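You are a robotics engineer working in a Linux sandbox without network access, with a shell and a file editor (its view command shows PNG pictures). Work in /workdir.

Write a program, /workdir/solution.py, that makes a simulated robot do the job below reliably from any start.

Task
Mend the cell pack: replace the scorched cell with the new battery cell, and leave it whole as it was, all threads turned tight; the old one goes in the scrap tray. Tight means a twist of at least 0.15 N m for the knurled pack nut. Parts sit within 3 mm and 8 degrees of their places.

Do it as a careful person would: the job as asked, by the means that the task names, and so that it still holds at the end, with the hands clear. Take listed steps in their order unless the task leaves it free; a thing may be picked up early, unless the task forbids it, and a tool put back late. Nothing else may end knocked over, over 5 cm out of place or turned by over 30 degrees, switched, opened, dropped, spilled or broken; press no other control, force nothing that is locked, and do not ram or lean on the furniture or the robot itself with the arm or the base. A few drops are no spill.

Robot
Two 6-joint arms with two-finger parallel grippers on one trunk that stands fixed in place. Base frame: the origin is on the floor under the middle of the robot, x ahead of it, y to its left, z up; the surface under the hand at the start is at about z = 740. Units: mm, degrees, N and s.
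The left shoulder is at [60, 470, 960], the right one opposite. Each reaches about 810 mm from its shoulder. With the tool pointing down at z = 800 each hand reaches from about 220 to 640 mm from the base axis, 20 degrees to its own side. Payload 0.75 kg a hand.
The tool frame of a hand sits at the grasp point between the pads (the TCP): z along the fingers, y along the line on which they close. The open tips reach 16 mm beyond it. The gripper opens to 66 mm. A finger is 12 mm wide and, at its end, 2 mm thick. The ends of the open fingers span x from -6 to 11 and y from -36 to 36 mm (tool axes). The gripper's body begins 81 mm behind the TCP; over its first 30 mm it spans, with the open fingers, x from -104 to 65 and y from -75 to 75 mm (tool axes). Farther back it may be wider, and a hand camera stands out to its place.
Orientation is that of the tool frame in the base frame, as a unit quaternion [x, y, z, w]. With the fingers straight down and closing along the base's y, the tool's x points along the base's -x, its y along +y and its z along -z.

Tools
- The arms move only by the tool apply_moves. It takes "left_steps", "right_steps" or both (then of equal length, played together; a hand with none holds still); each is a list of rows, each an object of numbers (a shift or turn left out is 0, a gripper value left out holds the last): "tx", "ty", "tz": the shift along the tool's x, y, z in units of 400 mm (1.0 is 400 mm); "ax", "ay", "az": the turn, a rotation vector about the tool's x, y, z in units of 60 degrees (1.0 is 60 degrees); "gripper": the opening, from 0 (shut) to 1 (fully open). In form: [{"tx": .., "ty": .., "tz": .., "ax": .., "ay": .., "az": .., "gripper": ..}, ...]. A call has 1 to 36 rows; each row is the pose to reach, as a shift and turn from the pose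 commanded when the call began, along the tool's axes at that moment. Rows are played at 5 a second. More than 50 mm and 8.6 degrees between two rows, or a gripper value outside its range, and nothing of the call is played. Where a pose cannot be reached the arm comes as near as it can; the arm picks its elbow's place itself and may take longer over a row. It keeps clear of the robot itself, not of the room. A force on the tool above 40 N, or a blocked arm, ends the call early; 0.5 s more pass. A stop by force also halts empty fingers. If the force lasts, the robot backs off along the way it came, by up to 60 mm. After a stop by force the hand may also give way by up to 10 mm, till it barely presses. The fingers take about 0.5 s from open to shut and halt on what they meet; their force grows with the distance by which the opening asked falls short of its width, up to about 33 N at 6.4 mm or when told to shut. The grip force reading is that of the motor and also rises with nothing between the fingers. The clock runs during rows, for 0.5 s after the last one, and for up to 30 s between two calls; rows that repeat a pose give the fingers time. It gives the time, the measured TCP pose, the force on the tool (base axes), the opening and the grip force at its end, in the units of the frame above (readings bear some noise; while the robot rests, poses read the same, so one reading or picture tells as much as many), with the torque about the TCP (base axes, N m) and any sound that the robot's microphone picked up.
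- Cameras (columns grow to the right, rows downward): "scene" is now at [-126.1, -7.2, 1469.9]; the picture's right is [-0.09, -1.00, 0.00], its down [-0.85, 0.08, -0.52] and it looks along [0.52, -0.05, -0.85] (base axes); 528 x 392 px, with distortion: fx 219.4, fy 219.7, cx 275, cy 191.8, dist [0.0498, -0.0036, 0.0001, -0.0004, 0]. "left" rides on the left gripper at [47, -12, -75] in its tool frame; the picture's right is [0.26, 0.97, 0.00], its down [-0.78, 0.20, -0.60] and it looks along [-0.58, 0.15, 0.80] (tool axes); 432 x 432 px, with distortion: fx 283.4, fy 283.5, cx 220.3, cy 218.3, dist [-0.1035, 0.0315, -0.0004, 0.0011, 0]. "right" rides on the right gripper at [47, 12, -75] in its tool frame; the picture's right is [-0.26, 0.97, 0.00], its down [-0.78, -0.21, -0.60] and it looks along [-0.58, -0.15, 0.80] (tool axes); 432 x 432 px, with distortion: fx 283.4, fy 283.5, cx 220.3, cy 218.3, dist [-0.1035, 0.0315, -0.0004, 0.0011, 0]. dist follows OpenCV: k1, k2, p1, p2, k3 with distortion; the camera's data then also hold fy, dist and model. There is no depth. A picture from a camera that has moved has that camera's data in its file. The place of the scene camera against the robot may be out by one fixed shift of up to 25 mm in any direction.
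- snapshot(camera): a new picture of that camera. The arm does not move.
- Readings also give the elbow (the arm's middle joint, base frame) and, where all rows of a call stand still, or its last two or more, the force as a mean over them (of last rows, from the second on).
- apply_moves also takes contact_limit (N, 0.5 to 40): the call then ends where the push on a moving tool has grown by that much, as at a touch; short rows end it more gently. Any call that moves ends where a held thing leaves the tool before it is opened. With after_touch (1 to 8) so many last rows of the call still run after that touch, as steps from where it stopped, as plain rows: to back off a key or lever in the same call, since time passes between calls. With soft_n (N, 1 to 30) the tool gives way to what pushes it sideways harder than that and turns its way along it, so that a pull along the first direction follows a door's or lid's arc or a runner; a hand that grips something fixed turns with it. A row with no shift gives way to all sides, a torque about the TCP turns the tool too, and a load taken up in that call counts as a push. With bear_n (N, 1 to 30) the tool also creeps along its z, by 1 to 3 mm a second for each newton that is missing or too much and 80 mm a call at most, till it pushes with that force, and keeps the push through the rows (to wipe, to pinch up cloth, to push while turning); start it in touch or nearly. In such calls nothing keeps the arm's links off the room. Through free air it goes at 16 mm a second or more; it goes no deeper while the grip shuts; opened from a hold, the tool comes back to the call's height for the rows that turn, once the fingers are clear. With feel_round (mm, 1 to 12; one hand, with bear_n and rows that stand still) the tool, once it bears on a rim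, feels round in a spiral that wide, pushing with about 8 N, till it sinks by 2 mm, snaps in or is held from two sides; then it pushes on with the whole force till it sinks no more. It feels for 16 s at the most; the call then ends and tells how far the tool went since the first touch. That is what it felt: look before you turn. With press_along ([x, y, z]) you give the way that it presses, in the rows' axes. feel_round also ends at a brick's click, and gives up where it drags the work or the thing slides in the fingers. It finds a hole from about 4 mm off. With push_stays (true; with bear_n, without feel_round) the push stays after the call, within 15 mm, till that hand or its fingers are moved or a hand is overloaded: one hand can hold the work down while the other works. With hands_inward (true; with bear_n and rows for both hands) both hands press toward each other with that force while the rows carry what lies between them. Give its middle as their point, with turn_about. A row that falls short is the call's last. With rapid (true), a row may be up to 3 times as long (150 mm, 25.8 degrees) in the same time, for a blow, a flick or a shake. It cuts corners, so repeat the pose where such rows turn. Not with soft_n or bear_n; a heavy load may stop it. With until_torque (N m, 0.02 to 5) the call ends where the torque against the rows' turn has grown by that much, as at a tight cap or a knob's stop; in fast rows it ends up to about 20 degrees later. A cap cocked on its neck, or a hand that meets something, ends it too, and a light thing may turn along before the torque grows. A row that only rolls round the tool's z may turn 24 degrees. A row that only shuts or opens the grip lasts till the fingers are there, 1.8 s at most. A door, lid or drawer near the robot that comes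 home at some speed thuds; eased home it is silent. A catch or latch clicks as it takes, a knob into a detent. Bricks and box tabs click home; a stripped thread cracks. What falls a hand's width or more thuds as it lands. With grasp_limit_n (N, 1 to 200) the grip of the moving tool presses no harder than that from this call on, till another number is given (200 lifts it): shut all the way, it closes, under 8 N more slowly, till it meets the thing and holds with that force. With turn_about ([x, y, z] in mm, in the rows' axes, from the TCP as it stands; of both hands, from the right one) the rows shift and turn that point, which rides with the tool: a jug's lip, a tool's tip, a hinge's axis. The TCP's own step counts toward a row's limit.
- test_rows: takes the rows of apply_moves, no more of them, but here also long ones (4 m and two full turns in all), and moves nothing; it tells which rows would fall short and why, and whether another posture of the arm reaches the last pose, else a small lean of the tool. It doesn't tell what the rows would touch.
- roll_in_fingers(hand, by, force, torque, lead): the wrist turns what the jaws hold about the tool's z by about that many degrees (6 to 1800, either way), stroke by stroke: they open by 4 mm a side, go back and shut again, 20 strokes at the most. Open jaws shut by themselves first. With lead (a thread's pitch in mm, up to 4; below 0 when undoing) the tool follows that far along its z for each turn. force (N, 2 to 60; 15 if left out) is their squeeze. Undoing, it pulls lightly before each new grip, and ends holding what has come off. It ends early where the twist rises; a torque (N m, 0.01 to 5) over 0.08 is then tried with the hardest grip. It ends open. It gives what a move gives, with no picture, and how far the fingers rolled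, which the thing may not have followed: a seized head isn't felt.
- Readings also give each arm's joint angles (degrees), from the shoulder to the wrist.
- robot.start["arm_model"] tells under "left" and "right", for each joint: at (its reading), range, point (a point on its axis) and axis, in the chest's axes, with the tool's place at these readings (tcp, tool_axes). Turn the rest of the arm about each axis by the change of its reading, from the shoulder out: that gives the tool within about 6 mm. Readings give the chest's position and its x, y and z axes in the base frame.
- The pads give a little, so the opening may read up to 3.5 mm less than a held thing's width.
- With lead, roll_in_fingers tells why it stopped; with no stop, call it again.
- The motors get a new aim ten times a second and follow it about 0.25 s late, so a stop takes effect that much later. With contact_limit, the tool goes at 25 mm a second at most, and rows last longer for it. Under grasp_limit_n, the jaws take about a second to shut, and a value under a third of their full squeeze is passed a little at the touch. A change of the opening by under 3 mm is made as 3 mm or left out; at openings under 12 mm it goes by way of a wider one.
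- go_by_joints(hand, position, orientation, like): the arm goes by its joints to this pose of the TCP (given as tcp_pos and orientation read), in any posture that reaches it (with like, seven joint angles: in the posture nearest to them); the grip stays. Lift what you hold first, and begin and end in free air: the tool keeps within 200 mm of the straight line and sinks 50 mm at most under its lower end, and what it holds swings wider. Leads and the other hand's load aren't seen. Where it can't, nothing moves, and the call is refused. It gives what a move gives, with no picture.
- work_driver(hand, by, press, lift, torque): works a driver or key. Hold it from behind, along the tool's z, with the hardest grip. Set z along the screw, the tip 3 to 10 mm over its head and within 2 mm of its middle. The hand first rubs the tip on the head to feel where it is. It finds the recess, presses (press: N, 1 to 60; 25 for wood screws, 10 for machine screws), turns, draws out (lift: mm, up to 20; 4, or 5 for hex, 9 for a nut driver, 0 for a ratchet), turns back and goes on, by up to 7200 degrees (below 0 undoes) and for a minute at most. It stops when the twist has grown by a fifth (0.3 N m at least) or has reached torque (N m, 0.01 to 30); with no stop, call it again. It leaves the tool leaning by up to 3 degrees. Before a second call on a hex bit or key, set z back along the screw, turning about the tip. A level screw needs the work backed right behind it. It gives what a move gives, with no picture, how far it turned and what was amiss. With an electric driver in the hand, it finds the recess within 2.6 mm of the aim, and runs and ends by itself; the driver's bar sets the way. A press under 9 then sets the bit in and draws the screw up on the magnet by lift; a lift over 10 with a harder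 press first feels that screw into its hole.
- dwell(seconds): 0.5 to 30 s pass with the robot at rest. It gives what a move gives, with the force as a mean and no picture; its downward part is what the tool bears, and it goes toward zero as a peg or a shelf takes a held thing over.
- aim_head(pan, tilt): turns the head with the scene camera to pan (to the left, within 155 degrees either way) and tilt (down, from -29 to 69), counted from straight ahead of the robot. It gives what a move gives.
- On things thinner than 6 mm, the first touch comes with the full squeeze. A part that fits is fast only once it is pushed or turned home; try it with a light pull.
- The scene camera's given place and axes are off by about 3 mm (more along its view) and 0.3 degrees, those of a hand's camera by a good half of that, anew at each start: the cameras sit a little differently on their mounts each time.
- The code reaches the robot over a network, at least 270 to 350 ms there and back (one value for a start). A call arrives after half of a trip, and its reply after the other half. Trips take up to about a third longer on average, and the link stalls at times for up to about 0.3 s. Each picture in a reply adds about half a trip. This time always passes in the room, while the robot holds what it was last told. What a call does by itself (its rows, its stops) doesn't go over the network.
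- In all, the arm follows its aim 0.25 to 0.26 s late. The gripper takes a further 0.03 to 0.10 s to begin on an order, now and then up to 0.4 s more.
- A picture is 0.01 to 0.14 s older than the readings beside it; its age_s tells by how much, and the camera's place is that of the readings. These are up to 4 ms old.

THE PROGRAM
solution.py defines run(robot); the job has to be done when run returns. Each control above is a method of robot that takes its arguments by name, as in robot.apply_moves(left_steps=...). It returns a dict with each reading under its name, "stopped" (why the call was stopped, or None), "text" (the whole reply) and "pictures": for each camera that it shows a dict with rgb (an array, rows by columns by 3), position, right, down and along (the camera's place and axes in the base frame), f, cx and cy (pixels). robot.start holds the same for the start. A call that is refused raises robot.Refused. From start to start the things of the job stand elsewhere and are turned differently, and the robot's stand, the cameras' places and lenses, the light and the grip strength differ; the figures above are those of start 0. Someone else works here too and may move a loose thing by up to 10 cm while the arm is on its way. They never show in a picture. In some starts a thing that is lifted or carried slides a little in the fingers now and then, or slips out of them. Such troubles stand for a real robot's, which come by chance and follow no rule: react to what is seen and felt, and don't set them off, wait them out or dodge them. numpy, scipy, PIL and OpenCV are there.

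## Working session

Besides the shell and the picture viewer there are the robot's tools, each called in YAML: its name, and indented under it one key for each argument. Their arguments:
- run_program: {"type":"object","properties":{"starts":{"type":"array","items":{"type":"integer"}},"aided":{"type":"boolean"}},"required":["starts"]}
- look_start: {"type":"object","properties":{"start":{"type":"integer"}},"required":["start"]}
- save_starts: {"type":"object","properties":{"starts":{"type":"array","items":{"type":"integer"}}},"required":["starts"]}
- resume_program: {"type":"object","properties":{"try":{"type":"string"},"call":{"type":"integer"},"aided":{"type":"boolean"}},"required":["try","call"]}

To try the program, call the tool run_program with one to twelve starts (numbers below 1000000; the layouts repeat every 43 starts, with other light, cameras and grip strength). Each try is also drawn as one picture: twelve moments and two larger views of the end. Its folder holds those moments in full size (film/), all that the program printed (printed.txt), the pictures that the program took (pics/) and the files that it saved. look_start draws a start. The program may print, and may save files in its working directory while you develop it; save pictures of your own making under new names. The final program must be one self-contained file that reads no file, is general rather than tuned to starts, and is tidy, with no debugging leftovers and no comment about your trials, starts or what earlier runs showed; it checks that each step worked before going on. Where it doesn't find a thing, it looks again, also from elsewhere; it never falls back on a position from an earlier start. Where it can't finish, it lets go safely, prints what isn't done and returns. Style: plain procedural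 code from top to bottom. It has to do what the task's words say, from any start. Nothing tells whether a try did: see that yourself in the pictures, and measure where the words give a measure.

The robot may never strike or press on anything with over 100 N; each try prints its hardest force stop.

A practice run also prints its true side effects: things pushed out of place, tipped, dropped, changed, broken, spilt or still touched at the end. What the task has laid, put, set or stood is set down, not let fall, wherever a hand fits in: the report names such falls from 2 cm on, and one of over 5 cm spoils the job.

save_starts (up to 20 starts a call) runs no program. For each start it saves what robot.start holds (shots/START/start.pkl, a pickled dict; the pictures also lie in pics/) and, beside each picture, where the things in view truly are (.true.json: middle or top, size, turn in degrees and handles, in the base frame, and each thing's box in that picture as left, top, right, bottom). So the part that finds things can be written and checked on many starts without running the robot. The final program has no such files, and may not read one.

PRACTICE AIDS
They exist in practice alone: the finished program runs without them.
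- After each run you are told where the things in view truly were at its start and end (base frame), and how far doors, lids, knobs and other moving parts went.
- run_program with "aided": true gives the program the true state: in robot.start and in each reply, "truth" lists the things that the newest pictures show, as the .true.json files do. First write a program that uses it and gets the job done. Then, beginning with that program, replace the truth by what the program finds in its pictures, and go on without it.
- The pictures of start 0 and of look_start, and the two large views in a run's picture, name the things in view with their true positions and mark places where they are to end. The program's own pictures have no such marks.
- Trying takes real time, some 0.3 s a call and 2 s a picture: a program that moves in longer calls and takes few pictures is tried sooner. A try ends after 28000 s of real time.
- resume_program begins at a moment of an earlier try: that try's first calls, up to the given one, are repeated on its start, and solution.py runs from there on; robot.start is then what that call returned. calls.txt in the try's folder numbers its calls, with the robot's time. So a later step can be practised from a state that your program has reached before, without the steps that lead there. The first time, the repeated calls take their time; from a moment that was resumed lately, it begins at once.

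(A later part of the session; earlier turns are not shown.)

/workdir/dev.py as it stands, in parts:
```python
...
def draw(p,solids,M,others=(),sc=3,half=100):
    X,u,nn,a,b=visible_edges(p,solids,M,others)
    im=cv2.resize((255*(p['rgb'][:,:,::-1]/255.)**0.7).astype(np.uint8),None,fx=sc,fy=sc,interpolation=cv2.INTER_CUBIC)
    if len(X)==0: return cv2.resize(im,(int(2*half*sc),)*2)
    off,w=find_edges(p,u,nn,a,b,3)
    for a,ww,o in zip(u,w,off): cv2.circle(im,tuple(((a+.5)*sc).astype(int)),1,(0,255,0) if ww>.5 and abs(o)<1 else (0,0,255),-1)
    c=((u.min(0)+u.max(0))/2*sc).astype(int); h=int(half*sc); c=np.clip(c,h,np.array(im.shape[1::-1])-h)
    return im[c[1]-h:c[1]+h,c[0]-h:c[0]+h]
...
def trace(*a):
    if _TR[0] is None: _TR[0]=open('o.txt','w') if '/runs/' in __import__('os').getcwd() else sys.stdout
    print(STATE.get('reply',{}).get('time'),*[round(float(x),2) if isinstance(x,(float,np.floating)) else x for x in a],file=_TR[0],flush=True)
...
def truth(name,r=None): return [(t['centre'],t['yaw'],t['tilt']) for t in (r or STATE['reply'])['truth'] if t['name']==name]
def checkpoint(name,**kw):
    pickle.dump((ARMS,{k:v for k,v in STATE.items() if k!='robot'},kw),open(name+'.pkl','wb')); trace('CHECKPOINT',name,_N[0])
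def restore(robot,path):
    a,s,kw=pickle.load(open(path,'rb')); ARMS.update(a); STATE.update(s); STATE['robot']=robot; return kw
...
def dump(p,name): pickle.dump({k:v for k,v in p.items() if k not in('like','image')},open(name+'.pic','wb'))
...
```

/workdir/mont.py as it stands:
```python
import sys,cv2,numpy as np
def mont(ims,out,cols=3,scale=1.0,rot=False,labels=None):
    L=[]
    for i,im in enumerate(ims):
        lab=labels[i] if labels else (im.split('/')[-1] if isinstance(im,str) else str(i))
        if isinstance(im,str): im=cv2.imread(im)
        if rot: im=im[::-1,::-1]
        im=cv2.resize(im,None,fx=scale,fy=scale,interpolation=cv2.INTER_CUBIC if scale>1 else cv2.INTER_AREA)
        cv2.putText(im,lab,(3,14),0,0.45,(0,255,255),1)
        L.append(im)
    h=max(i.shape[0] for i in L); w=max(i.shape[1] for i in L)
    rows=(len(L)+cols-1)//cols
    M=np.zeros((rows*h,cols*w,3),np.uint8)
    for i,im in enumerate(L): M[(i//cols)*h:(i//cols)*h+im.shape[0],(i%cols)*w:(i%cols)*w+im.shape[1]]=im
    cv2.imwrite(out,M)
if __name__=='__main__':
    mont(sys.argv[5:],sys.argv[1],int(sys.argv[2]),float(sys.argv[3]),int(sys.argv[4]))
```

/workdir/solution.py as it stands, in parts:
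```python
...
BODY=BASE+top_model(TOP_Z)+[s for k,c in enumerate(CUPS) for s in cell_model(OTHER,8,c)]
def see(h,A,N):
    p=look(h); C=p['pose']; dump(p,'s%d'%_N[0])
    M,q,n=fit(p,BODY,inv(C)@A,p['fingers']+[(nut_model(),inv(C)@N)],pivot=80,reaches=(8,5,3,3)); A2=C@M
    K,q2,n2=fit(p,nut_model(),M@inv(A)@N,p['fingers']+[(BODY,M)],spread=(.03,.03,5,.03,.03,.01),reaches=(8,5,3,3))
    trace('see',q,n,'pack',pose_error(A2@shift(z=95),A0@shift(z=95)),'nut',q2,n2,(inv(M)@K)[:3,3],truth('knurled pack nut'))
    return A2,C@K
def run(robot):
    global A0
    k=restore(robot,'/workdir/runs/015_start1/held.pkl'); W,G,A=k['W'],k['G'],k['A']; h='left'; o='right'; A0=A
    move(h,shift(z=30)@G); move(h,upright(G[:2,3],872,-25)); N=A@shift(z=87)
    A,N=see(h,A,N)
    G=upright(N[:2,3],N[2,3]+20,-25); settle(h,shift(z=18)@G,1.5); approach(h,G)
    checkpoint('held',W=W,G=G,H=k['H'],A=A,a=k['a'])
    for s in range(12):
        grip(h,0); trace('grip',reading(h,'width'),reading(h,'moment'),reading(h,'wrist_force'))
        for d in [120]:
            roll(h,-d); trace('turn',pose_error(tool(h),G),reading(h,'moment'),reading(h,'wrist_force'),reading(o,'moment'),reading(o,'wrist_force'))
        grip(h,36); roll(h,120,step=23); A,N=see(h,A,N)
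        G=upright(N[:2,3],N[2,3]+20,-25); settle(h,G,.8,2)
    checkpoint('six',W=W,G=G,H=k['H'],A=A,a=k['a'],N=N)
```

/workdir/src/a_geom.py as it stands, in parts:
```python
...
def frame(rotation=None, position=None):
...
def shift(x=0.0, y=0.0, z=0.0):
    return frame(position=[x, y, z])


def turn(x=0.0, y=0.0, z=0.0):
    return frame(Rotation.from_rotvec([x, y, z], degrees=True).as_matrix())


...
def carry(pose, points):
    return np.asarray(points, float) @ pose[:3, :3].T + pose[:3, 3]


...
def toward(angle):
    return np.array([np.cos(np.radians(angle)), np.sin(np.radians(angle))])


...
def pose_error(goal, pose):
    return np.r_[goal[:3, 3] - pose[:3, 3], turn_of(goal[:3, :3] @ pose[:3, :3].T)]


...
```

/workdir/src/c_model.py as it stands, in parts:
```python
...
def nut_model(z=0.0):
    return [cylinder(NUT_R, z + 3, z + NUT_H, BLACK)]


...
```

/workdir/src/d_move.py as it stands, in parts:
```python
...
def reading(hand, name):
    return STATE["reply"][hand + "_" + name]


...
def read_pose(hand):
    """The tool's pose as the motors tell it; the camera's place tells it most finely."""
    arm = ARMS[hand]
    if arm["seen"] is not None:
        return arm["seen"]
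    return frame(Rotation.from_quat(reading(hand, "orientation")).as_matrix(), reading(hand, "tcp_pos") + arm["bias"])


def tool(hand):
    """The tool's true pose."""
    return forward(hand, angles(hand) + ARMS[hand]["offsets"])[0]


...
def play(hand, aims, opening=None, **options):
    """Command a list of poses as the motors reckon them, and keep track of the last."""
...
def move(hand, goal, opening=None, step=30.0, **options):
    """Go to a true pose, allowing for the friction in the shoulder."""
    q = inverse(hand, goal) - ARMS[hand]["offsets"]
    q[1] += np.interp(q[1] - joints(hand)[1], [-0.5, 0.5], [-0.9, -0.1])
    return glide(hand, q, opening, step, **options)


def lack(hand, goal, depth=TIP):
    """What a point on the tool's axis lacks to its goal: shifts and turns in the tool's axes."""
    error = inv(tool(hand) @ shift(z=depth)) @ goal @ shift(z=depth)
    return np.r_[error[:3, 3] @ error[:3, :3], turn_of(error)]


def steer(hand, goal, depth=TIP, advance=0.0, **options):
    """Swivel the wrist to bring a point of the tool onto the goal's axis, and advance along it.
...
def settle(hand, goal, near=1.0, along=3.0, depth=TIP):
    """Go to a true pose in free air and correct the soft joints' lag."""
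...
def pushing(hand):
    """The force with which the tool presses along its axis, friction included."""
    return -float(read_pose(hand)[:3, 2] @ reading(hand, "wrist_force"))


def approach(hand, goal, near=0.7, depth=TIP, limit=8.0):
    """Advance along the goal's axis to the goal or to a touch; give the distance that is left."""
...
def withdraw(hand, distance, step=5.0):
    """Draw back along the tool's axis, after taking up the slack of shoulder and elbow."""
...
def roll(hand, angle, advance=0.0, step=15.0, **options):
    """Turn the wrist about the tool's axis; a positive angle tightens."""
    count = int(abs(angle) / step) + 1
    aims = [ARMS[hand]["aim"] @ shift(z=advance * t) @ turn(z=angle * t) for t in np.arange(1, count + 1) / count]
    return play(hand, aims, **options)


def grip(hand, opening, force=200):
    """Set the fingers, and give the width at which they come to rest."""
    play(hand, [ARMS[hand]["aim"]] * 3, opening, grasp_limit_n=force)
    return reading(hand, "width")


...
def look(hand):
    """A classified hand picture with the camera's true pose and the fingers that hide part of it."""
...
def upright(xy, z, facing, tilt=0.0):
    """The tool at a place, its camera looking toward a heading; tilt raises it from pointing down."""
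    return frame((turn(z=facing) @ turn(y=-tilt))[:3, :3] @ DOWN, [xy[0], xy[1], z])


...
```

```bash
cd /workdir && python3 - <<'E'
s=open('solution.py').read()
s=s[:s.index('def run')]+'''def run(robot):
    global A0
    k=restore(robot,'/workdir/runs/021_start1/six.pkl'); W,G,A,N=k['W'],k['G'],k['A'],k['N']; h='left'; o='right'; A0=W
    for i in range(8):
        play(o,[shift(z=-3)@ARMS[o]['aim']]); trace('press',pose_error(tool(o),k['H']),reading(o,'wrist_force'),pose_error(ARMS[o]['aim'],read_pose(o))[2])
        if reading(o,'wrist_force')[2]>6: break
    A,N=see(h,A,N); G=upright(N[:2,3],850,-25); settle(h,G,.8,2)
    for s in range(14):
        grip(h,0); roll(h,-120); z=tool(h)[2,3]; zo=tool(o)[2,3]; aim=ARMS[h]['aim']
        trace('turn',s,pose_error(tool(h),G),reading(h,'moment'),reading(h,'wrist_force'))
        withdraw(h,8); trace('pull',pose_error(tool(h),G),tool(h)[2,3]-z,tool(o)[2,3]-zo,reading(h,'wrist_force'),reading(o,'wrist_force'))
        if tool(h)[2,3]-z>3.5: break
        play(h,[aim]); grip(h,36); roll(h,120,step=23); A,N=see(h,A,N)
        G=upright(N[:2,3],850+.27*s,-25); settle(h,G,.8,2)
    A,N=see(h,A,N); look(o)
    checkpoint('off',W=W,G=G,H=k['H'],A=A,a=k['a'],N=N)
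'''
open('solution.py','w').write(s)
E
```

```text
(no output)
```

resume_program:
  try: "021_start1"
  call: 192
  aided: true

```text
start 1: the program ran to its end; ended at 373 s after 79 calls; force stops 0; side effects: bp lid is still touched; bp nut is still touched; picture: runs/022_start1/film.png
truly, at the start (base frame, mm): cell pack base middle [332.0, -8.0, 787.0], turned -92.0 degrees; battery cell middle [339.0, -22.0, 780.0], turned -92.0 degrees; battery cell middle [338.0, 161.0, 772.0], turned -91.0 degrees; cell pack top middle [332.0, -8.0, 817.0], turned -92.0 degrees; knurled pack nut middle [332.0, -8.0, 834.0], turned -92.0 degrees; scorched cell middle [316.0, -8.0, 780.0], turned -92.0 degrees; scrap top [382.0, -201.0, 744.0], turned -50.0 degrees; scrap tray middle [382.0, -201.0, 757.0], turned -50.0 degrees; leaflet middle [626.0, -51.0, 873.0], turned -97.0 degrees
truly, at the end (base frame, mm): cell pack base middle [333.0, -7.0, 787.0], turned -88.0 degrees; battery cell middle [341.0, -20.0, 781.0], turned -87.0 degrees; battery cell middle [341.0, 6.0, 781.0], turned -85.0 degrees; battery cell middle [338.0, 161.0, 772.0], turned -91.0 degrees; cell pack top middle [333.0, -7.0, 817.0], turned -93.0 degrees; knurled pack nut middle [332.0, -6.0, 844.0], turned 7.0 degrees; scorched cell middle [317.0, -7.0, 780.0], turned -87.0 degrees; scrap tray middle [382.0, -201.0, 757.0], turned -50.0 degrees; leaflet middle [626.0, -51.0, 873.0], turned -97.0 degrees
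```

```bash
cd /workdir && R=$(ls -d runs/*|tail -1); cat $R/o.txt | grep -v settle| cut -c1-150; tail -1 $R/calls.txt; python3 mont.py pics/m.png 3 1.1 1 $(ls $R/pics/*png | tail -3)
```

```text
264.5 press [-1.77  0.58  3.81  0.56 -0.3   0.37] [-1.6, -1.4, 3.0] 7.07
265.5 press [-2.18  0.37  1.72  0.57 -0.4   0.49] [-2.7, -1.8, 2.5] 6.17
266.6 press [-1.7   0.89  1.54  0.91 -0.41  0.39] [-3.9, -2.6, 6.1] 3.37
266.6 see 0.66 121 pack [-2.36  0.91  1.43 -0.15  1.12  0.22] nut 0.56 33 [-0.02 -0.01 88.1 ] [([329.0, -7.0, 837.0], -112.0, 0)]
273.8 turn 0 [ -0.23   0.41  -0.31  -1.09  -0.58 119.08] [-0.11, -0.05, -0.04] [-1.5, 2.7, 3.8]
276.3 pull [ -0.7    2.72   0.86  -0.52  -1.14 119.34] 1.16 1.1 [-1.6, 4.4, -8.2] [-1.8, -0.2, 4.6]
281.1 see 0.64 121 pack [-1.41  2.63  1.3  -0.33  0.89  0.34] nut 0.5 29 [-0.02 -0.03 88.86] [([330.0, -5.0, 837.0], 8.0, 0)]
286.2 turn 1 [ -0.27  -0.29   1.03  -0.96  -0.62 119.42] [0.13, 0.24, -0.03] [1.7, -1.0, 4.6]
288.6 pull [ -0.65   0.32   1.8   -0.59  -0.84 119.68] 0.77 0.4 [-3.6, 6.5, -10.4] [-1.5, 0.4, 4.1]
293.4 see 0.67 122 pack [-0.84  2.02  1.23  0.11  0.66  0.22] nut 0.42 24 [-0.02 -0.04 89.25] [([331.0, -5.0, 837.0], 128.0, 0)]
307.3 turn 2 [  0.51   0.08  -0.    -0.15  -0.26 119.7 ] [0.21, 0.22, -0.04] [1.2, 0.5, 5.2]
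309.6 pull [  0.42   0.18   0.48  -0.02  -0.29 120.03] 0.48 0.21 [-4.7, 7.1, -8.1] [0.7, -0.5, 4.1]
314.4 see 0.64 119 pack [0.53 1.55 1.09 0.04 0.53 0.11] nut 0.6 35 [-0.03 -0.05 89.85] [([332.0, -6.0, 838.0], -112.0, 0)]
319.5 turn 3 [ -0.05   0.62  -0.55  -0.32  -0.36 119.7 ] [0.1, 0.0, -0.03] [-2.0, 4.2, 4.8]
321.8 pull [  0.04   0.55  -0.38  -0.26  -0.09 120.02] 0.17 0.2 [0.7, -1.4, -7.7] [-0.4, 0.0, 3.9]
326.7 see 0.66 113 pack [0.7  1.16 1.09 0.01 0.52 0.08] nut 0.57 32 [-0.03 -0.07 90.29] [([332.0, -6.0, 838.0], 8.0, 0)]
339.6 turn 4 [ -0.11   0.2    1.64  -0.39  -0.07 119.55] [0.29, 0.11, -0.05] [0.8, -1.7, 3.1]
342.0 pull [  0.29   0.41   2.54  -0.39  -0.07 119.88] 0.9 0.71 [-3.5, 5.9, -11.4] [0.3, -0.2, 4.7]
347.0 see 0.72 135 pack [0.71 1.14 1.07 0.58 0.12 0.63] nut 0.3 17 [-0.03 -0.08 90.63] [([333.0, -6.0, 838.0], 127.0, 0)]
355.2 turn 5 [  0.46   0.37   0.77  -0.18   0.15 119.39] [-0.13, -0.05, -0.01] [-2.1, 4.8, 4.9]
357.7 pull [ -0.51   1.18   2.1    0.45  -0.14 119.75] 1.34 1.38 [-5.7, 8.6, -7.6] [0.2, -1.0, 4.1]
362.8 see 0.69 122 pack [0.94 1.01 0.96 0.27 0.11 0.65] nut 0.63 38 [-0.04 -0.1  91.03] [([333.0, -7.0, 839.0], -113.0, 0)]
368.9 turn 6 [ -0.19  -0.29  -1.7    0.02  -0.18 119.24] [0.05, 0.01, -0.01] [2.3, -3.9, 1.3]
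371.3 pull [ -0.75  -0.17   3.44   0.54  -0.31 119.78] 5.14 0.01 [-0.8, 0.9, -3.6] [-1.0, -0.2, 1.6]
371.3 see 0.63 110 pack [1.61 0.87 0.88 0.81 0.1  1.09] nut 0.5 18 [-0.03 -0.1  98.16] [([332.0, -6.0, 844.0], 7.0, 0)]
371.3 CHECKPOINT off 79
271 372.4 s snapshot
```

View /workdir/pics/m.png

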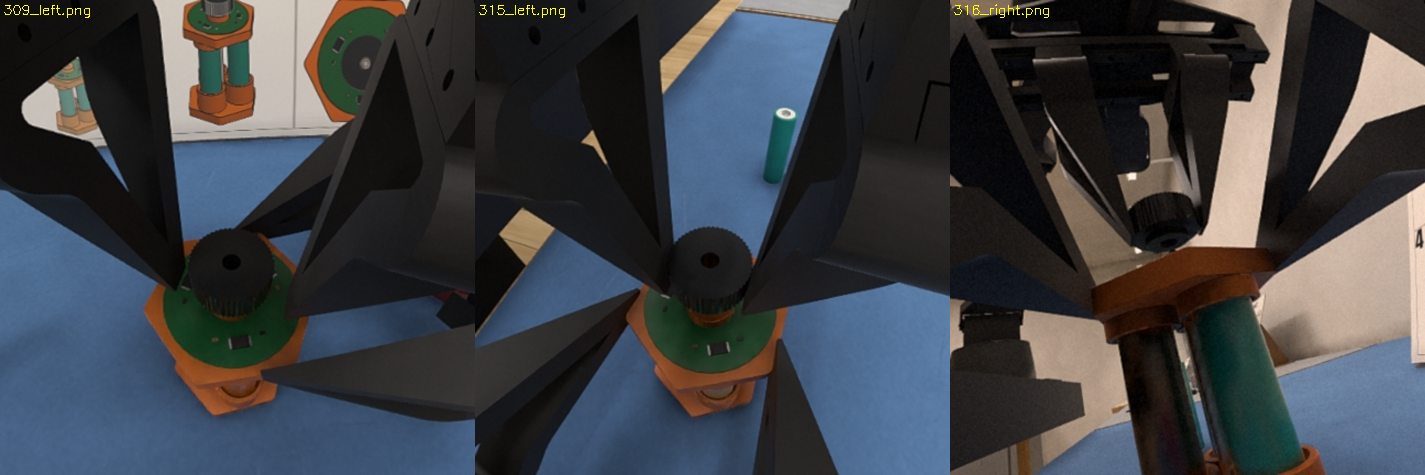

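```bash
cd /workdir && python3 - <<'E'
s=open('solution.py').read()
s=s[:s.index('def run')]+'''def run(robot):
    global A0
    k=restore(robot,'/workdir/runs/022_start1/off.pkl'); W,G,A,N=k['W'],k['G'],k['A'],k['N']; h='left'; o='right'; A0=W
    S=inv(tool(h))@N; S=frame(turn(x=180)[:3,:3],S[:3,3]); trace('in hand',S[:3,3])
    withdraw(h,15)
    for off in (0,1.0,1.8,2.6):
        move(h,upright(A[:2,3]-32*toward(90),875,90))
        p=look(h); C=p['pose']; dump(p,f'n{off}'); K=inv(ARMS[h]['mount'])@S
        M,q,n=fit(p,BODY,inv(C)@A,p['fingers']+[(nut_model(),K)],pivot=80); A=C@M
        K,q2,n2=fit(p,nut_model(),K,p['fingers']+[(BODY,M)],spread=(1,.2,1,.1,2,.01),reaches=(8,5,3,3),pivot=8)
        S2=ARMS[h]['mount']@K; trace('fit',q,n,q2,n2,pose_error(S2,S),carry(A,[0,0,93]))
        cv2.imwrite(f'n{off}.png',np.hstack([draw(p,nut_model(),K,p['fingers'],5,70),draw(p,BODY,M,p['fingers'],5,70)]))
        G=upright(carry(A,[0,0,93]),A[2,3]+93,90)@shift(off-S[0,3],0,-S[2,3])
        settle(h,shift(z=14)@G,1.5); approach(h,shift(z=3)@G,.35,S[2,3])
        for i in range(8):
            play(h,[ARMS[h]['aim']@shift(z=2)]); trace('down',off,lack(h,G,S[2,3]),pushing(h),tool(o)[:3,3])
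            if pushing(h)>8: break
        look(o)
        withdraw(h,22); trace('up',lack(h,G),pushing(h))
    checkpoint('off',W=W,G=G,H=k['H'],A=A,a=k['a'],N=N,S=S)
'''
open('solution.py','w').write(s)
E
```

```text
(no output)
```

resume_program:
  try: "022_start1"
  call: 271
  aided: true

```text
start 1: the program ran to its end; ended at 523 s after 134 calls; force stops 0; side effects: bp lid is still touched; bp nut is still touched; picture: runs/023_start1/film.png
truly, at the start (base frame, mm): cell pack base middle [332.0, -8.0, 787.0], turned -92.0 degrees; battery cell middle [339.0, -22.0, 780.0], turned -92.0 degrees; battery cell middle [338.0, 161.0, 772.0], turned -91.0 degrees; cell pack top middle [332.0, -8.0, 817.0], turned -92.0 degrees; knurled pack nut middle [332.0, -8.0, 834.0], turned -92.0 degrees; scorched cell middle [316.0, -8.0, 780.0], turned -92.0 degrees; scrap top [382.0, -201.0, 744.0], turned -50.0 degrees; scrap tray middle [382.0, -201.0, 757.0], turned -50.0 degrees; leaflet middle [626.0, -51.0, 873.0], turned -97.0 degrees
truly, at the end (base frame, mm): cell pack base middle [328.0, -5.0, 787.0], turned -92.0 degrees; battery cell middle [335.0, -18.0, 780.0], turned -88.0 degrees; battery cell middle [338.0, 161.0, 772.0], turned -91.0 degrees; cell pack top middle [328.0, -5.0, 817.0], turned -92.0 degrees; knurled pack nut middle [318.0, -14.0, 850.0], turned 6.0 degrees; scorched cell middle [313.0, -4.0, 781.0], turned -89.0 degrees; scrap tray middle [382.0, -201.0, 757.0], turned -50.0 degrees; leaflet middle [626.0, -51.0, 873.0], turned -97.0 degrees
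```

```bash
cd /workdir && R=$(ls -d runs/*|tail -1); cat $R/o.txt | grep -v 'settle\|approach'| cut -c1-150; tail -1 $R/calls.txt; cp $R/n0.png pics/m.png
```

```text
371.3 in hand [ 0.59 -0.37 15.84]
376.7 fit 0.92 129 0.41 12 [-0.46  0.21  0.58  0.    0.11 -0.  ] [346.88   1.9  832.43]
415.9 down 0 [-0.5  -0.26  3.34 -3.23  1.48  0.02] 0.53 [339.03 -30.5  824.78]
417.0 down 0 [-0.33 -0.25  2.95 -3.31  1.4   0.01] 2.14 [339.13 -30.48 824.79]
418.1 down 0 [-0.46  0.06  1.97 -3.39  1.32  0.  ] 6.56 [339.23 -30.58 824.69]
419.1 down 0 [-0.68  0.27  1.88 -3.46  1.23 -0.  ] 8.95 [339.23 -30.58 824.79]
422.7 up [ 9.82 11.27  9.3  -3.5   2.4   1.52] -4.24
424.0 fit 0.74 119 0.46 6 [ 0.11  0.02  0.72  0.   -0.03  0.  ] [346.02   1.52 833.45]
451.4 down 1.0 [ 0.11 -0.06  1.71 -0.3  -0.16  0.16] 2.8 [338.85 -31.12 824.82]
452.5 down 1.0 [-0.04  0.06  0.74 -0.46 -0.33  0.06] 5.36 [338.75 -31.13 824.81]
453.5 down 1.0 [-0.46  0.14  0.62 -0.38 -0.41  0.07] 10.87 [338.75 -31.14 824.7 ]
457.1 up [ 0.14 -2.15  9.62  0.17 -0.15  0.14] -3.83
458.2 fit 0.88 142 0.9 27 [-0.39  0.32  1.61 -0.    0.83  0.  ] [342.88   4.38 831.86]
471.8 down 1.8 [ 0.16  0.09  2.35 -0.29 -0.5   0.35] 3.39 [336.65 -30.14 824.92]
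472.9 down 1.8 [-0.16  0.5   2.06 -0.37 -0.58  0.35] 7.09 [336.85 -30.34 824.92]
473.9 down 1.8 [-0.16  0.6   1.96 -0.37 -0.58  0.35] 9.3 [336.95 -30.44 824.82]
477.4 up [ 1.06 -1.76 10.74  0.24  0.56  0.46] -3.52
478.5 fit 0.86 133 0.58 19 [-0.23  0.14  1.39 -0.    1.08  0.  ] [342.11   3.06 833.19]
516.0 down 2.6 [ 0.7   0.2   1.28  1.19 -2.04 -0.04] 1.68 [336.22 -30.19 824.85]
517.0 down 2.6 [ 0.6   0.1   1.28  1.19 -2.04 -0.04] 2.59 [336.22 -30.29 824.75]
518.1 down 2.6 [ 0.37  0.22  1.2   1.11 -2.12 -0.04] 5.37 [336.22 -30.39 824.65]
519.2 down 2.6 [ 0.12  0.75  1.23  0.96 -2.29 -0.05] 12.35 [336.42 -30.77 824.66]
523.0 up [ -8.27 -10.59  12.08   1.74  -2.3   -0.75] -3.57
523.0 CHECKPOINT off 134
405 523.0 s apply_moves
```

View /workdir/pics/m.png

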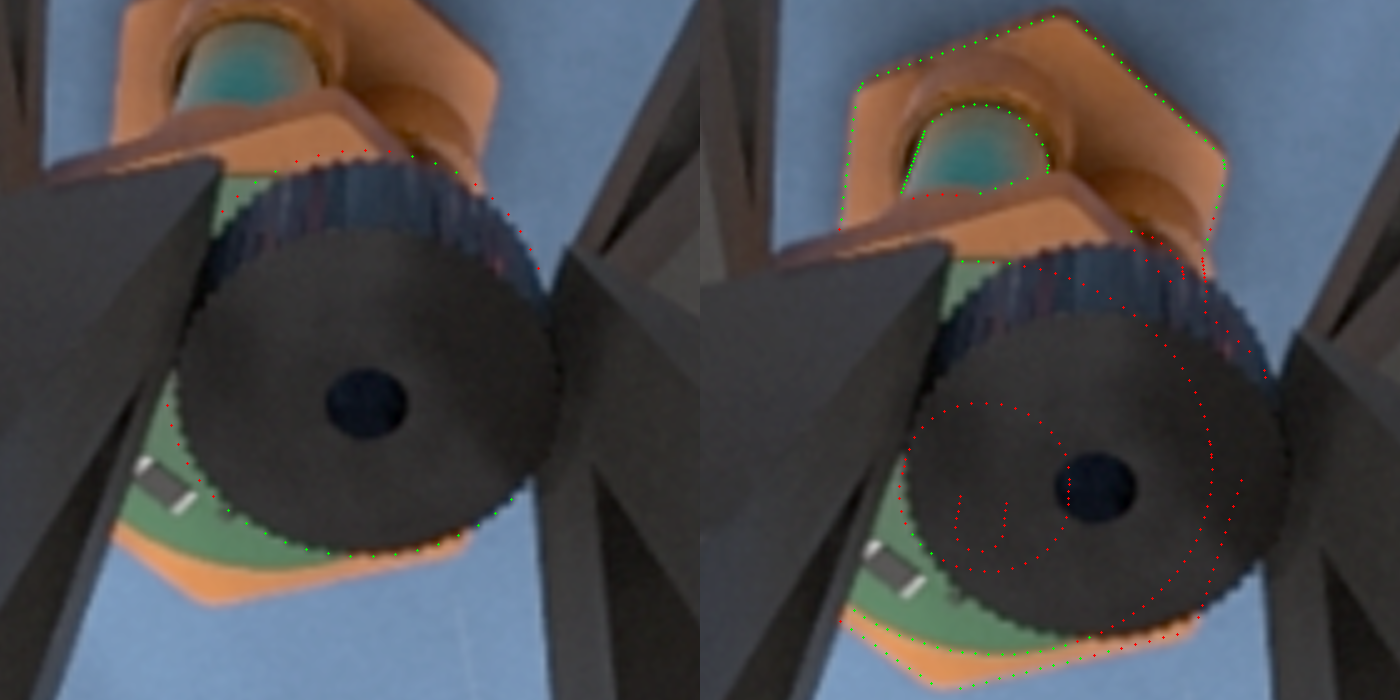

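```bash
cd /workdir && R=$(ls -d runs/*|tail -1); sed -n 3,40p $R/o.txt | cut -c1-100; python3 - <<'E'
import cv2,glob,numpy as np
from mont import mont
F=sorted(glob.glob('runs/023_start1/pics/*right.png'))+['runs/022_start1/pics/316_right.png','runs/015_start1/pics/093_right.png']
mont([(255*(cv2.imread(f)[::-1,::-1][160:260,140:250]/255)**.5).astype(np.uint8) for f in F[-6:]],'pics/m.png',3,4.5)
E
```

```text
378.8 settle [-1.48 -2.82 -4.24  0.24  0.44 -0.64] [7.0, -10.8, -2.4]
380.1 settle [ 0.27 -1.51 -2.16 -0.17  0.67 -0.32] [0.8, -0.3, -2.8]
381.2 settle [ 0.58 -0.84 -1.41 -0.41  0.74 -0.32] [2.4, -4.4, -2.0]
381.2 approach [ 0.58 -0.84  9.59 -0.41  0.74 -0.32] -1.83
382.4 approach [-1.28  0.88 10.38 -0.89  0.24 -0.33] -0.69
383.7 approach [-2.09  1.74  8.74 -1.2  -0.09 -0.36] -0.49
385.1 approach [-1.89  1.07  8.   -0.96 -0.16 -0.36] -1.2
386.2 approach [-1.24  0.23  7.37 -0.8   0.   -0.36] 0.1
387.2 approach [ 1.28 -1.24  2.24 -0.64  0.48 -0.4 ] 0.58
388.5 approach [ 0.18 -0.6   2.97 -0.79  0.16 -0.4 ] 0.06
389.6 approach [ 0.26 -0.29  1.28 -0.87  0.08 -0.42] 1.17
390.6 approach [ 0.22 -0.39  0.1  -0.95 -0.02 -0.11] 7.14
391.7 approach [-0.63 -0.69 -0.62 -1.35  0.03  0.2 ] 0.96
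392.9 approach [-0.63 -0.69 -0.62 -1.35  0.03  0.2 ] 0.62
393.9 approach [-0.63 -0.69 -0.62 -1.35  0.03  0.2 ] 0.01
395.0 approach [-0.72 -0.66 -0.61 -1.43  0.11  0.04] -0.17
396.1 approach [-0.72 -0.66 -0.61 -1.43  0.11  0.04] 0.65
397.2 approach [-0.49 -0.97 -0.55 -1.76  0.42 -0.13] -1.82
398.2 approach [-0.39 -1.07 -0.55 -1.76  0.42 -0.13] 0.2
399.6 approach [-0.84 -1.   -1.38 -2.08  0.41 -0.15] 2.64
400.6 approach [-0.56 -1.18 -1.18 -2.09  0.73 -0.3 ] -3.08
401.7 approach [-0.44 -0.37 -1.01 -2.49  0.96 -0.46] 2.13
402.8 approach [-0.44 -0.37 -1.31 -2.49  0.96 -0.3 ] 1.44
403.9 approach [-0.44 -0.37 -1.31 -2.49  0.96 -0.3 ] -0.36
405.1 approach [-0.49 -0.12 -1.36 -2.73  0.87 -0.32] 5.28
406.1 approach [-0.39 -0.22 -1.26 -2.73  0.87 -0.32] 2.26
407.2 approach [-0.26 -0.25 -1.21 -2.98  1.1  -0.16] 0.47
408.3 approach [-0.24 -0.77 -0.83 -2.9   1.18 -0.15] -1.89
409.4 approach [-0.24 -0.76 -0.73 -2.9   1.18 -0.15] -1.42
410.4 approach [-0.48 -0.29 -1.26 -3.22  1.17 -0.33] 3.47
411.5 approach [-0.58 -0.19 -1.26 -3.22  1.17 -0.49] 2.87
412.6 approach [-0.51 -0.39  0.32 -3.15  1.41  0.02] 0.07
413.7 approach [-0.53 -0.35  0.45 -3.31  1.4   0.02] -1.01
415.9 down 0 [-0.5  -0.26  3.34 -3.23  1.48  0.02] 0.53 [339.03 -30.5  824.78]
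417.0 down 0 [-0.33 -0.25  2.95 -3.31  1.4   0.01] 2.14 [339.13 -30.48 824.79]
418.1 down 0 [-0.46  0.06  1.97 -3.39  1.32  0.  ] 6.56 [339.23 -30.58 824.69]
419.1 down 0 [-0.68  0.27  1.88 -3.46  1.23 -0.  ] 8.95 [339.23 -30.58 824.79]
422.7 up [ 9.82 11.27  9.3  -3.5   2.4   1.52] -4.24
```

View /workdir/pics/m.png

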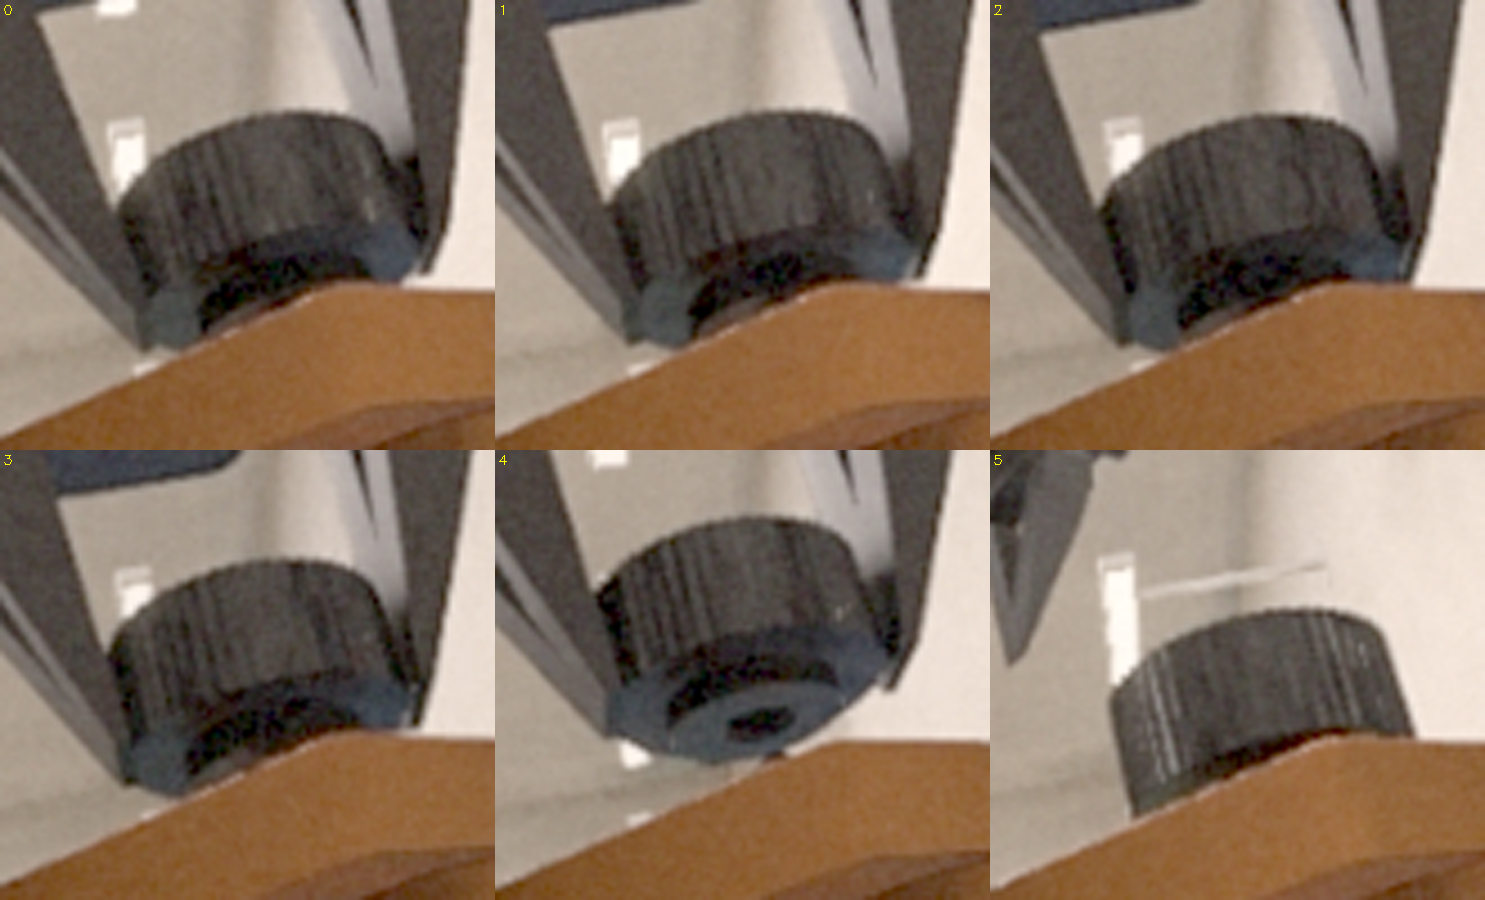

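```bash
cd /workdir && python3 - <<'E'
s=open('solution.py').read()
s=s[:s.index('def run')]+'''def run(robot):
    global A0
    k=restore(robot,'/workdir/runs/023_start1/off.pkl'); W,G,A,N,S=k['W'],k['G'],k['A'],k['N'],k['S']; h='left'; o='right'; A0=W
    S[:3,3]=[.2,0,17.5]
    for off in (0,1.2,-2.0,3):
        move(h,shift(z=10)@tool(h))
        move(h,upright(A[:2,3]-65*toward(90),885,90))
        p=look(h); C=p['pose']; dump(p,f'n{off}'); K=inv(ARMS[h]['mount'])@S
        M,q,n=fit(p,BODY,inv(C)@A,p['fingers']+[(nut_model(),K)],pivot=80); A=C@M
        K,q2,n2=fit(p,nut_model(),K,p['fingers']+[(BODY,M)],spread=(1,.2,1,.1,2,.01),reaches=(8,5,3,3),pivot=8)
        S2=ARMS[h]['mount']@K; trace('fit',q,n,q2,n2,pose_error(S2,S),carry(A,[0,0,93]))
        G=upright(carry(A,[0,0,93]),833.5,90)@shift(off-S[0,3],0,-S[2,3])
        settle(h,shift(z=18)@G,1.5); approach(h,shift(z=4)@G,.4,S[2,3])
        for i in range(10):
            if lack(h,G)[2]>1.5: steer(h,G,S[2,3],1.5)
            else: play(h,[ARMS[h]['aim']@shift(z=2)])
            trace('down',off,lack(h,G,S[2,3]),pushing(h),tool(o)[:3,3])
            if pushing(h)>6.5: break
        for i in range(4):
            roll(h,30); trace('roll',lack(h,G,S[2,3]),pushing(h),reading(h,'moment'),truth('knurled pack nut'),truth('cell pack top'))
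        z=tool(h)[2,3]; aim=ARMS[h]['aim']; withdraw(h,10); trace('pull',tool(h)[2,3]-z,pushing(h))
        roll(h,-135); trace('back',tool(h)[2,3]-z,pushing(h))
        withdraw(h,12); trace('up',lack(h,G),pushing(h))
        if pushing(h)<-8: break
    checkpoint('off',W=W,G=G,H=k['H'],A=A,a=k['a'],N=N,S=S)
'''
open('solution.py','w').write(s)
E
```

```text
(no output)
```

resume_program:
  try: "023_start1"
  call: 405
  aided: true

```text
start 1: the program ran to its end; ended at 678 s after 119 calls; force stops 2, the hardest at 53 N; side effects: bp lid is still touched; bp nut is still touched; picture: runs/024_start1/film.png
truly, at the start (base frame, mm): cell pack base middle [332.0, -8.0, 787.0], turned -92.0 degrees; battery cell middle [339.0, -22.0, 780.0], turned -92.0 degrees; battery cell middle [338.0, 161.0, 772.0], turned -91.0 degrees; cell pack top middle [332.0, -8.0, 817.0], turned -92.0 degrees; knurled pack nut middle [332.0, -8.0, 834.0], turned -92.0 degrees; scorched cell middle [316.0, -8.0, 780.0], turned -92.0 degrees; scrap top [382.0, -201.0, 744.0], turned -50.0 degrees; scrap tray middle [382.0, -201.0, 757.0], turned -50.0 degrees; leaflet middle [626.0, -51.0, 873.0], turned -97.0 degrees
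truly, at the end (base frame, mm): cell pack base middle [318.0, 7.0, 789.0], turned -94.0 degrees; battery cell middle [325.0, -7.0, 785.0], turned -89.0 degrees; battery cell middle [326.0, 20.0, 782.0], turned -85.0 degrees; battery cell middle [338.0, 161.0, 772.0], turned -91.0 degrees; cell pack top middle [316.0, 10.0, 821.0], turned -91.0 degrees; knurled pack nut middle [331.0, -9.0, 860.0], turned 30.0 degrees; scorched cell middle [302.0, 7.0, 782.0], turned -89.0 degrees; scrap tray middle [382.0, -201.0, 757.0], turned -50.0 degrees; leaflet middle [626.0, -51.0, 873.0], turned -97.0 degrees
```

```bash
cd /workdir && R=$(ls -d runs/*|tail -1); cat $R/o.txt | grep -v 'settle\|approach'| cut -c1-190; tail -1 $R/calls.txt
```

```text
525.7 fit 0.68 163 0.18 7 [-0.31  0.02 -0.15 -0.    0.56 -0.  ] [340.82   2.8  833.47]
544.0 down 0 [-0.08 -0.26  3.51 -0.44 -0.99  0.02] 0.24 [337.78 -30.6  824.59]
545.1 down 0 [-0.39 -0.25  3.51 -0.44 -0.99  0.02] 0.35 [337.78 -30.6  824.59]
546.2 down 0 [-0.62 -0.04  2.73 -0.52 -1.08  0.1 ] 1.2 [337.78 -30.6  824.59]
547.2 down 0 [-0.52 -0.14  2.43 -0.52 -1.08  0.09] 1.6 [337.78 -30.6  824.59]
548.3 down 0 [-0.39 -0.17  0.91 -0.44 -0.99  0.01] 2.05 [337.78 -30.6  824.59]
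549.4 down 0 [-0.82  0.04 -0.17 -0.51 -1.08 -0.  ] 1.59 [337.88 -30.7  824.59]
550.5 down 0 [-0.85  0.25 -1.16 -0.59 -1.16 -0.01] 7.56 [337.88 -30.7  824.49]
552.0 roll [  0.5    2.02  -1.42  -1.08  -0.8  -29.46] 8.03 [0.06, -0.05, 0.0] [([329.0, -3.0, 841.0], -18.0, 24)] [([331.0, -6.0, 817.0], -92.0, 2)]
553.5 roll [  1.46   4.05  -2.11  -1.32  -0.4  -59.25] 4.82 [0.21, 0.04, -0.01] [([332.0, -3.0, 840.0], -48.0, 23)] [([331.0, -6.0, 817.0], -92.0, 2)]
555.1 roll [  1.51   5.02  -2.15  -1.77   0.09 -89.29] 5.04 [0.04, -0.04, -0.02] [([333.0, -3.0, 840.0], -78.0, 22)] [([331.0, -6.0, 817.0], -92.0, 2)]
556.5 roll [   0.36    4.98   -1.68   -1.96    0.3  -119.31] 2.82 [-0.15, -0.2, 0.03] [([333.0, -5.0, 840.0], -108.0, 21)] [([330.0, -6.0, 818.0], -92.0, 2)]
559.1 pull 4.12 -2.25
562.1 back 5.25 -0.79
564.6 up [-2.84  2.75 17.2  -0.75 -1.39 15.06] -3.91
567.9 fit 0.78 189 0.3 11 [-0.1  -0.05 -0.57 -0.    0.41  0.  ] [343.49   2.43 834.07]
569.7   # 36 apply_moves stopped in row 2 (left hand): the force on the tool passed its limit at 46 N (the readings are from after the stop); the commanded pose is now the measured one ['sto
570.9   # 37 apply_moves None ['stops so far: 1, the hardest at 46 N']
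572.0   # 38 apply_moves None ['stops so far: 1, the hardest at 46 N']
573.0   # 39 apply_moves None ['stops so far: 1, the hardest at 46 N']
574.1   # 40 apply_moves None ['stops so far: 1, the hardest at 46 N']
575.3   # 41 apply_moves None ['stops so far: 1, the hardest at 46 N']
576.4   # 42 apply_moves None ['stops so far: 1, the hardest at 46 N']
576.4 down 1.2 [ 0.57  0.18 -1.11  3.52 13.03 -0.33] 8.83 [336.88 -30.12 824.89]
577.9   # 43 apply_moves None ['stops so far: 1, the hardest at 46 N']
577.9 roll [  1.48   1.52  -1.1    6.88  12.13 -29.22] -3.34 [-0.06, -0.26, 0.03] [([332.0, -6.0, 841.0], -15.0, 10)] [([331.0, -5.0, 818.0], -92.0, 2)]
579.5   # 44 apply_moves None ['stops so far: 1, the hardest at 46 N']
579.5 roll [  1.17   1.34  -1.39  10.12  10.26 -59.6 ] 8.35 [0.05, -0.12, 0.04] [([332.0, -7.0, 841.0], -46.0, 11)] [([331.0, -5.0, 818.0], -92.0, 2)]
581.2   # 45 apply_moves None ['stops so far: 1, the hardest at 46 N']
581.2 roll [  1.05   1.34  -1.4   13.12   7.66 -89.31] -1.28 [-0.29, -0.18, 0.02] [([332.0, -7.0, 841.0], -77.0, 11)] [([331.0, -6.0, 818.0], -92.0, 2)]
582.8   # 46 apply_moves None ['stops so far: 1, the hardest at 46 N']
582.8 roll [   1.39    1.19   -1.8    16.18    4.35 -119.08] -5.15 [-0.23, -0.1, 0.0] [([332.0, -7.0, 841.0], -108.0, 10)] [([331.0, -6.0, 818.0], -92.0, 2)]
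584.0   # 47 apply_moves None ['stops so far: 1, the hardest at 46 N']
585.1   # 48 apply_moves None ['stops so far: 1, the hardest at 46 N']
585.1 pull -5.6 -1.66
588.0   # 49 apply_moves None ['stops so far: 1, the hardest at 46 N']
588.0 back -1.67 3.99
589.1   # 50 apply_moves None ['stops so far: 1, the hardest at 46 N']
592.2 up [ 22.67 -17.39  -3.87   4.55  21.78  14.67] 34.5
593.3   # 52 apply_moves None ['stops so far: 1, the hardest at 46 N']
594.7 fit 0.08 16 0.14 5 [-1.56 -0.03 -0.7   0.    0.46  0.  ] [345.92   2.45 845.11]
597.3   # 55 apply_moves None ['stops so far: 2, the hardest at 53 N']
598.3   # 56 apply_moves None ['stops so far: 2, the hardest at 53 N']
599.6   # 57 apply_moves None ['stops so far: 2, the hardest at 53 N']
600.9   # 58 apply_moves None ['stops so far: 2, the hardest at 53 N']
602.0   # 59 apply_moves None ['stops so far: 2, the hardest at 53 N']
603.0   # 60 apply_moves None ['stops so far: 2, the hardest at 53 N']
604.1   # 61 apply_moves None ['stops so far: 2, the hardest at 53 N']
605.2   # 62 apply_moves None ['stops so far: 2, the hardest at 53 N']
606.2   # 63 apply_moves None ['stops so far: 2, the hardest at 53 N']
607.3   # 64 apply_moves None ['stops so far: 2, the hardest at 53 N']
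608.4   # 65 apply_moves None ['stops so far: 2, the hardest at 53 N']
609.4   # 66 apply_moves None ['stops so far: 2, the hardest at 53 N']
610.5   # 67 apply_moves None ['stops so far: 2, the hardest at 53 N']
611.6   # 68 apply_moves None ['stops so far: 2, the hardest at 53 N']
611.6 down -2.0 [ 0.16  1.39  4.95 -0.44 -1.12  0.29] 9.6 [326.05 -17.27 830.24]
613.1   # 69 apply_moves None ['stops so far: 2, the hardest at 53 N']
613.1 roll [ -1.56  -3.96   3.75  -0.18  -1.   -29.9 ] 2.34 [0.19, 0.05, -0.01] [([328.0, -4.0, 850.0], -15.0, 26)] [([316.0, 10.0, 821.0], -91.0, 10)]
614.8   # 70 apply_moves None ['stops so far: 2, the hardest at 53 N']
614.8 roll [ -0.23  -4.1    1.12  -0.12  -0.69 -59.77] 1.23 [0.1, -0.02, -0.01] [([328.0, -3.0, 847.0], -45.0, 25)] [([316.0, 10.0, 821.0], -91.0, 10)]
616.2   # 71 apply_moves None ['stops so far: 2, the hardest at 53 N']
616.2 roll [ -0.31  -4.22   0.41  -0.23  -0.66 -89.55] -0.63 [-0.08, -0.03, 0.04] [([328.0, -3.0, 847.0], -75.0, 25)] [([316.0, 10.0, 821.0], -91.0, 10)]
617.7   # 72 apply_moves None ['stops so far: 2, the hardest at 53 N']
617.7 roll [  -0.21   -4.52   -0.1    -0.37   -0.63 -119.61] 0.36 [-0.1, -0.08, 0.0] [([328.0, -3.0, 846.0], -105.0, 24)] [([316.0, 10.0, 821.0], -91.0, 10)]
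619.0   # 73 apply_moves None ['stops so far: 2, the hardest at 53 N']
620.6   # 74 apply_moves None ['stops so far: 2, the hardest at 53 N']
620.6 pull 5.88 -2.97
623.5   # 75 apply_moves None ['stops so far: 2, the hardest at 53 N']
623.5 back 7.78 -2.25
624.7   # 76 apply_moves None ['stops so far: 2, the hardest at 53 N']
626.1   # 77 apply_moves None ['stops so far: 2, the hardest at 53 N']
626.1 up [-2.27 -2.88 22.51  0.36 -0.85 14.91] -3.59
627.2   # 78 apply_moves None ['stops so far: 2, the hardest at 53 N']
629.0   # 79 apply_moves None ['stops so far: 2, the hardest at 53 N']
629.0 fit 0.08 13 0.27 10 [-2.53 -0.04 -1.29  0.   -0.27 -0.  ] [341.68   3.75 840.04]
631.0   # 81 apply_moves None ['stops so far: 2, the hardest at 53 N']
632.5   # 82 apply_moves None ['stops so far: 2, the hardest at 53 N']
633.5   # 83 apply_moves None ['stops so far: 2, the hardest at 53 N']
634.8   # 84 apply_moves None ['stops so far: 2, the hardest at 53 N']
636.1   # 85 apply_moves None ['stops so far: 2, the hardest at 53 N']
637.3   # 86 apply_moves None ['stops so far: 2, the hardest at 53 N']
638.6   # 87 apply_moves None ['stops so far: 2, the hardest at 53 N']
639.7   # 88 apply_moves None ['stops so far: 2, the hardest at 53 N']
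640.8   # 89 apply_moves None ['stops so far: 2, the hardest at 53 N']
641.8   # 90 apply_moves None ['stops so far: 2, the hardest at 53 N']
642.9   # 91 apply_moves None ['stops so far: 2, the hardest at 53 N']
644.2   # 92 apply_moves None ['stops so far: 2, the hardest at 53 N']
645.2   # 93 apply_moves None ['stops so far: 2, the hardest at 53 N']
646.3   # 94 apply_moves None ['stops so far: 2, the hardest at 53 N']
647.4   # 95 apply_moves None ['stops so far: 2, the hardest at 53 N']
648.5   # 96 apply_moves None ['stops so far: 2, the hardest at 53 N']
649.5   # 97 apply_moves None ['stops so far: 2, the hardest at 53 N']
650.7   # 98 apply_moves None ['stops so far: 2, the hardest at 53 N']
651.7   # 99 apply_moves None ['stops so far: 2, the hardest at 53 N']
652.9   # 100 apply_moves None ['stops so far: 2, the hardest at 53 N']
654.0   # 101 apply_moves None ['stops so far: 2, the hardest at 53 N']
655.1   # 102 apply_moves None ['stops so far: 2, the hardest at 53 N']
656.3   # 103 apply_moves None ['stops so far: 2, the hardest at 53 N']
657.4   # 104 apply_moves None ['stops so far: 2, the hardest at 53 N']
658.4   # 105 apply_moves None ['stops so far: 2, the hardest at 53 N']
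658.4 down 3 [-0.82  0.42  0.14 -1.27 -0.07  0.2 ] 2.08 [324.14 -16.02 830.43]
659.5   # 106 apply_moves None ['stops so far: 2, the hardest at 53 N']
659.5 down 3 [-1.4   0.63 -0.24 -1.34 -0.31  0.19] 2.51 [324.44 -16.3  830.34]
660.6   # 107 apply_moves None ['stops so far: 2, the hardest at 53 N']
660.6 down 3 [-1.63  0.64 -1.03 -1.42 -0.4   0.18] 4.6 [324.54 -16.39 830.24]
661.7   # 108 apply_moves None ['stops so far: 2, the hardest at 53 N']
661.7 down 3 [-1.85 -0.07 -2.93 -1.42 -0.4   0.16] 3.99 [324.74 -16.49 830.14]
662.8   # 109 apply_moves None ['stops so far: 2, the hardest at 53 N']
662.8 down 3 [-1.89 -0.07 -3.91 -1.49 -0.49  0.15] 5.77 [325.04 -16.7  830.14]
663.9   # 110 apply_moves None ['stops so far: 2, the hardest at 53 N']
663.9 down 3 [-2.2   0.38 -4.38 -1.65 -0.49 -0.02] 7.29 [325.74 -17.08 829.94]
665.4   # 111 apply_moves None ['stops so far: 2, the hardest at 53 N']
665.4 roll [ -3.16  -0.44  -5.08  -1.75  -0.2  -29.72] 4.56 [-0.25, -0.04, 0.01] [([327.0, -9.0, 841.0], -15.0, 25)] [([317.0, 9.0, 820.0], -91.0, 9)]
666.9   # 112 apply_moves None ['stops so far: 2, the hardest at 53 N']
666.9 roll [ -3.57  -0.27  -6.    -1.77   0.14 -59.61] 4.56 [0.03, 0.03, 0.04] [([328.0, -10.0, 840.0], -45.0, 24)] [([316.0, 10.0, 820.0], -91.0, 9)]
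668.4   # 113 apply_moves None ['stops so far: 2, the hardest at 53 N']
668.4 roll [ -6.5   -4.31  -6.52  -1.83   0.4  -89.85] 4.42 [-0.12, -0.08, 0.09] [([323.0, -13.0, 840.0], -75.0, 23)] [([316.0, 10.0, 820.0], -91.0, 9)]
669.8   # 114 apply_moves None ['stops so far: 2, the hardest at 53 N']
669.8 roll [  -9.87   -9.45   -6.43   -1.96    0.73 -120.15] 3.98 [-0.16, -0.18, 0.09] [([318.0, -16.0, 840.0], -105.0, 23)] [([319.0, 8.0, 820.0], -91.0, 9)]
671.0   # 115 apply_moves None ['stops so far: 2, the hardest at 53 N']
672.5   # 116 apply_moves None ['stops so far: 2, the hardest at 53 N']
672.5 pull 4.23 -1.92
675.4   # 117 apply_moves None ['stops so far: 2, the hardest at 53 N']
675.4 back 5.93 -0.18
676.5   # 118 apply_moves None ['stops so far: 2, the hardest at 53 N']
677.9   # 119 apply_moves None ['stops so far: 2, the hardest at 53 N']
677.9 up [-3.    4.01 13.27 -1.81 -1.03 15.12] -1.48
677.9 CHECKPOINT off 119
524 677.9 s apply_moves
```

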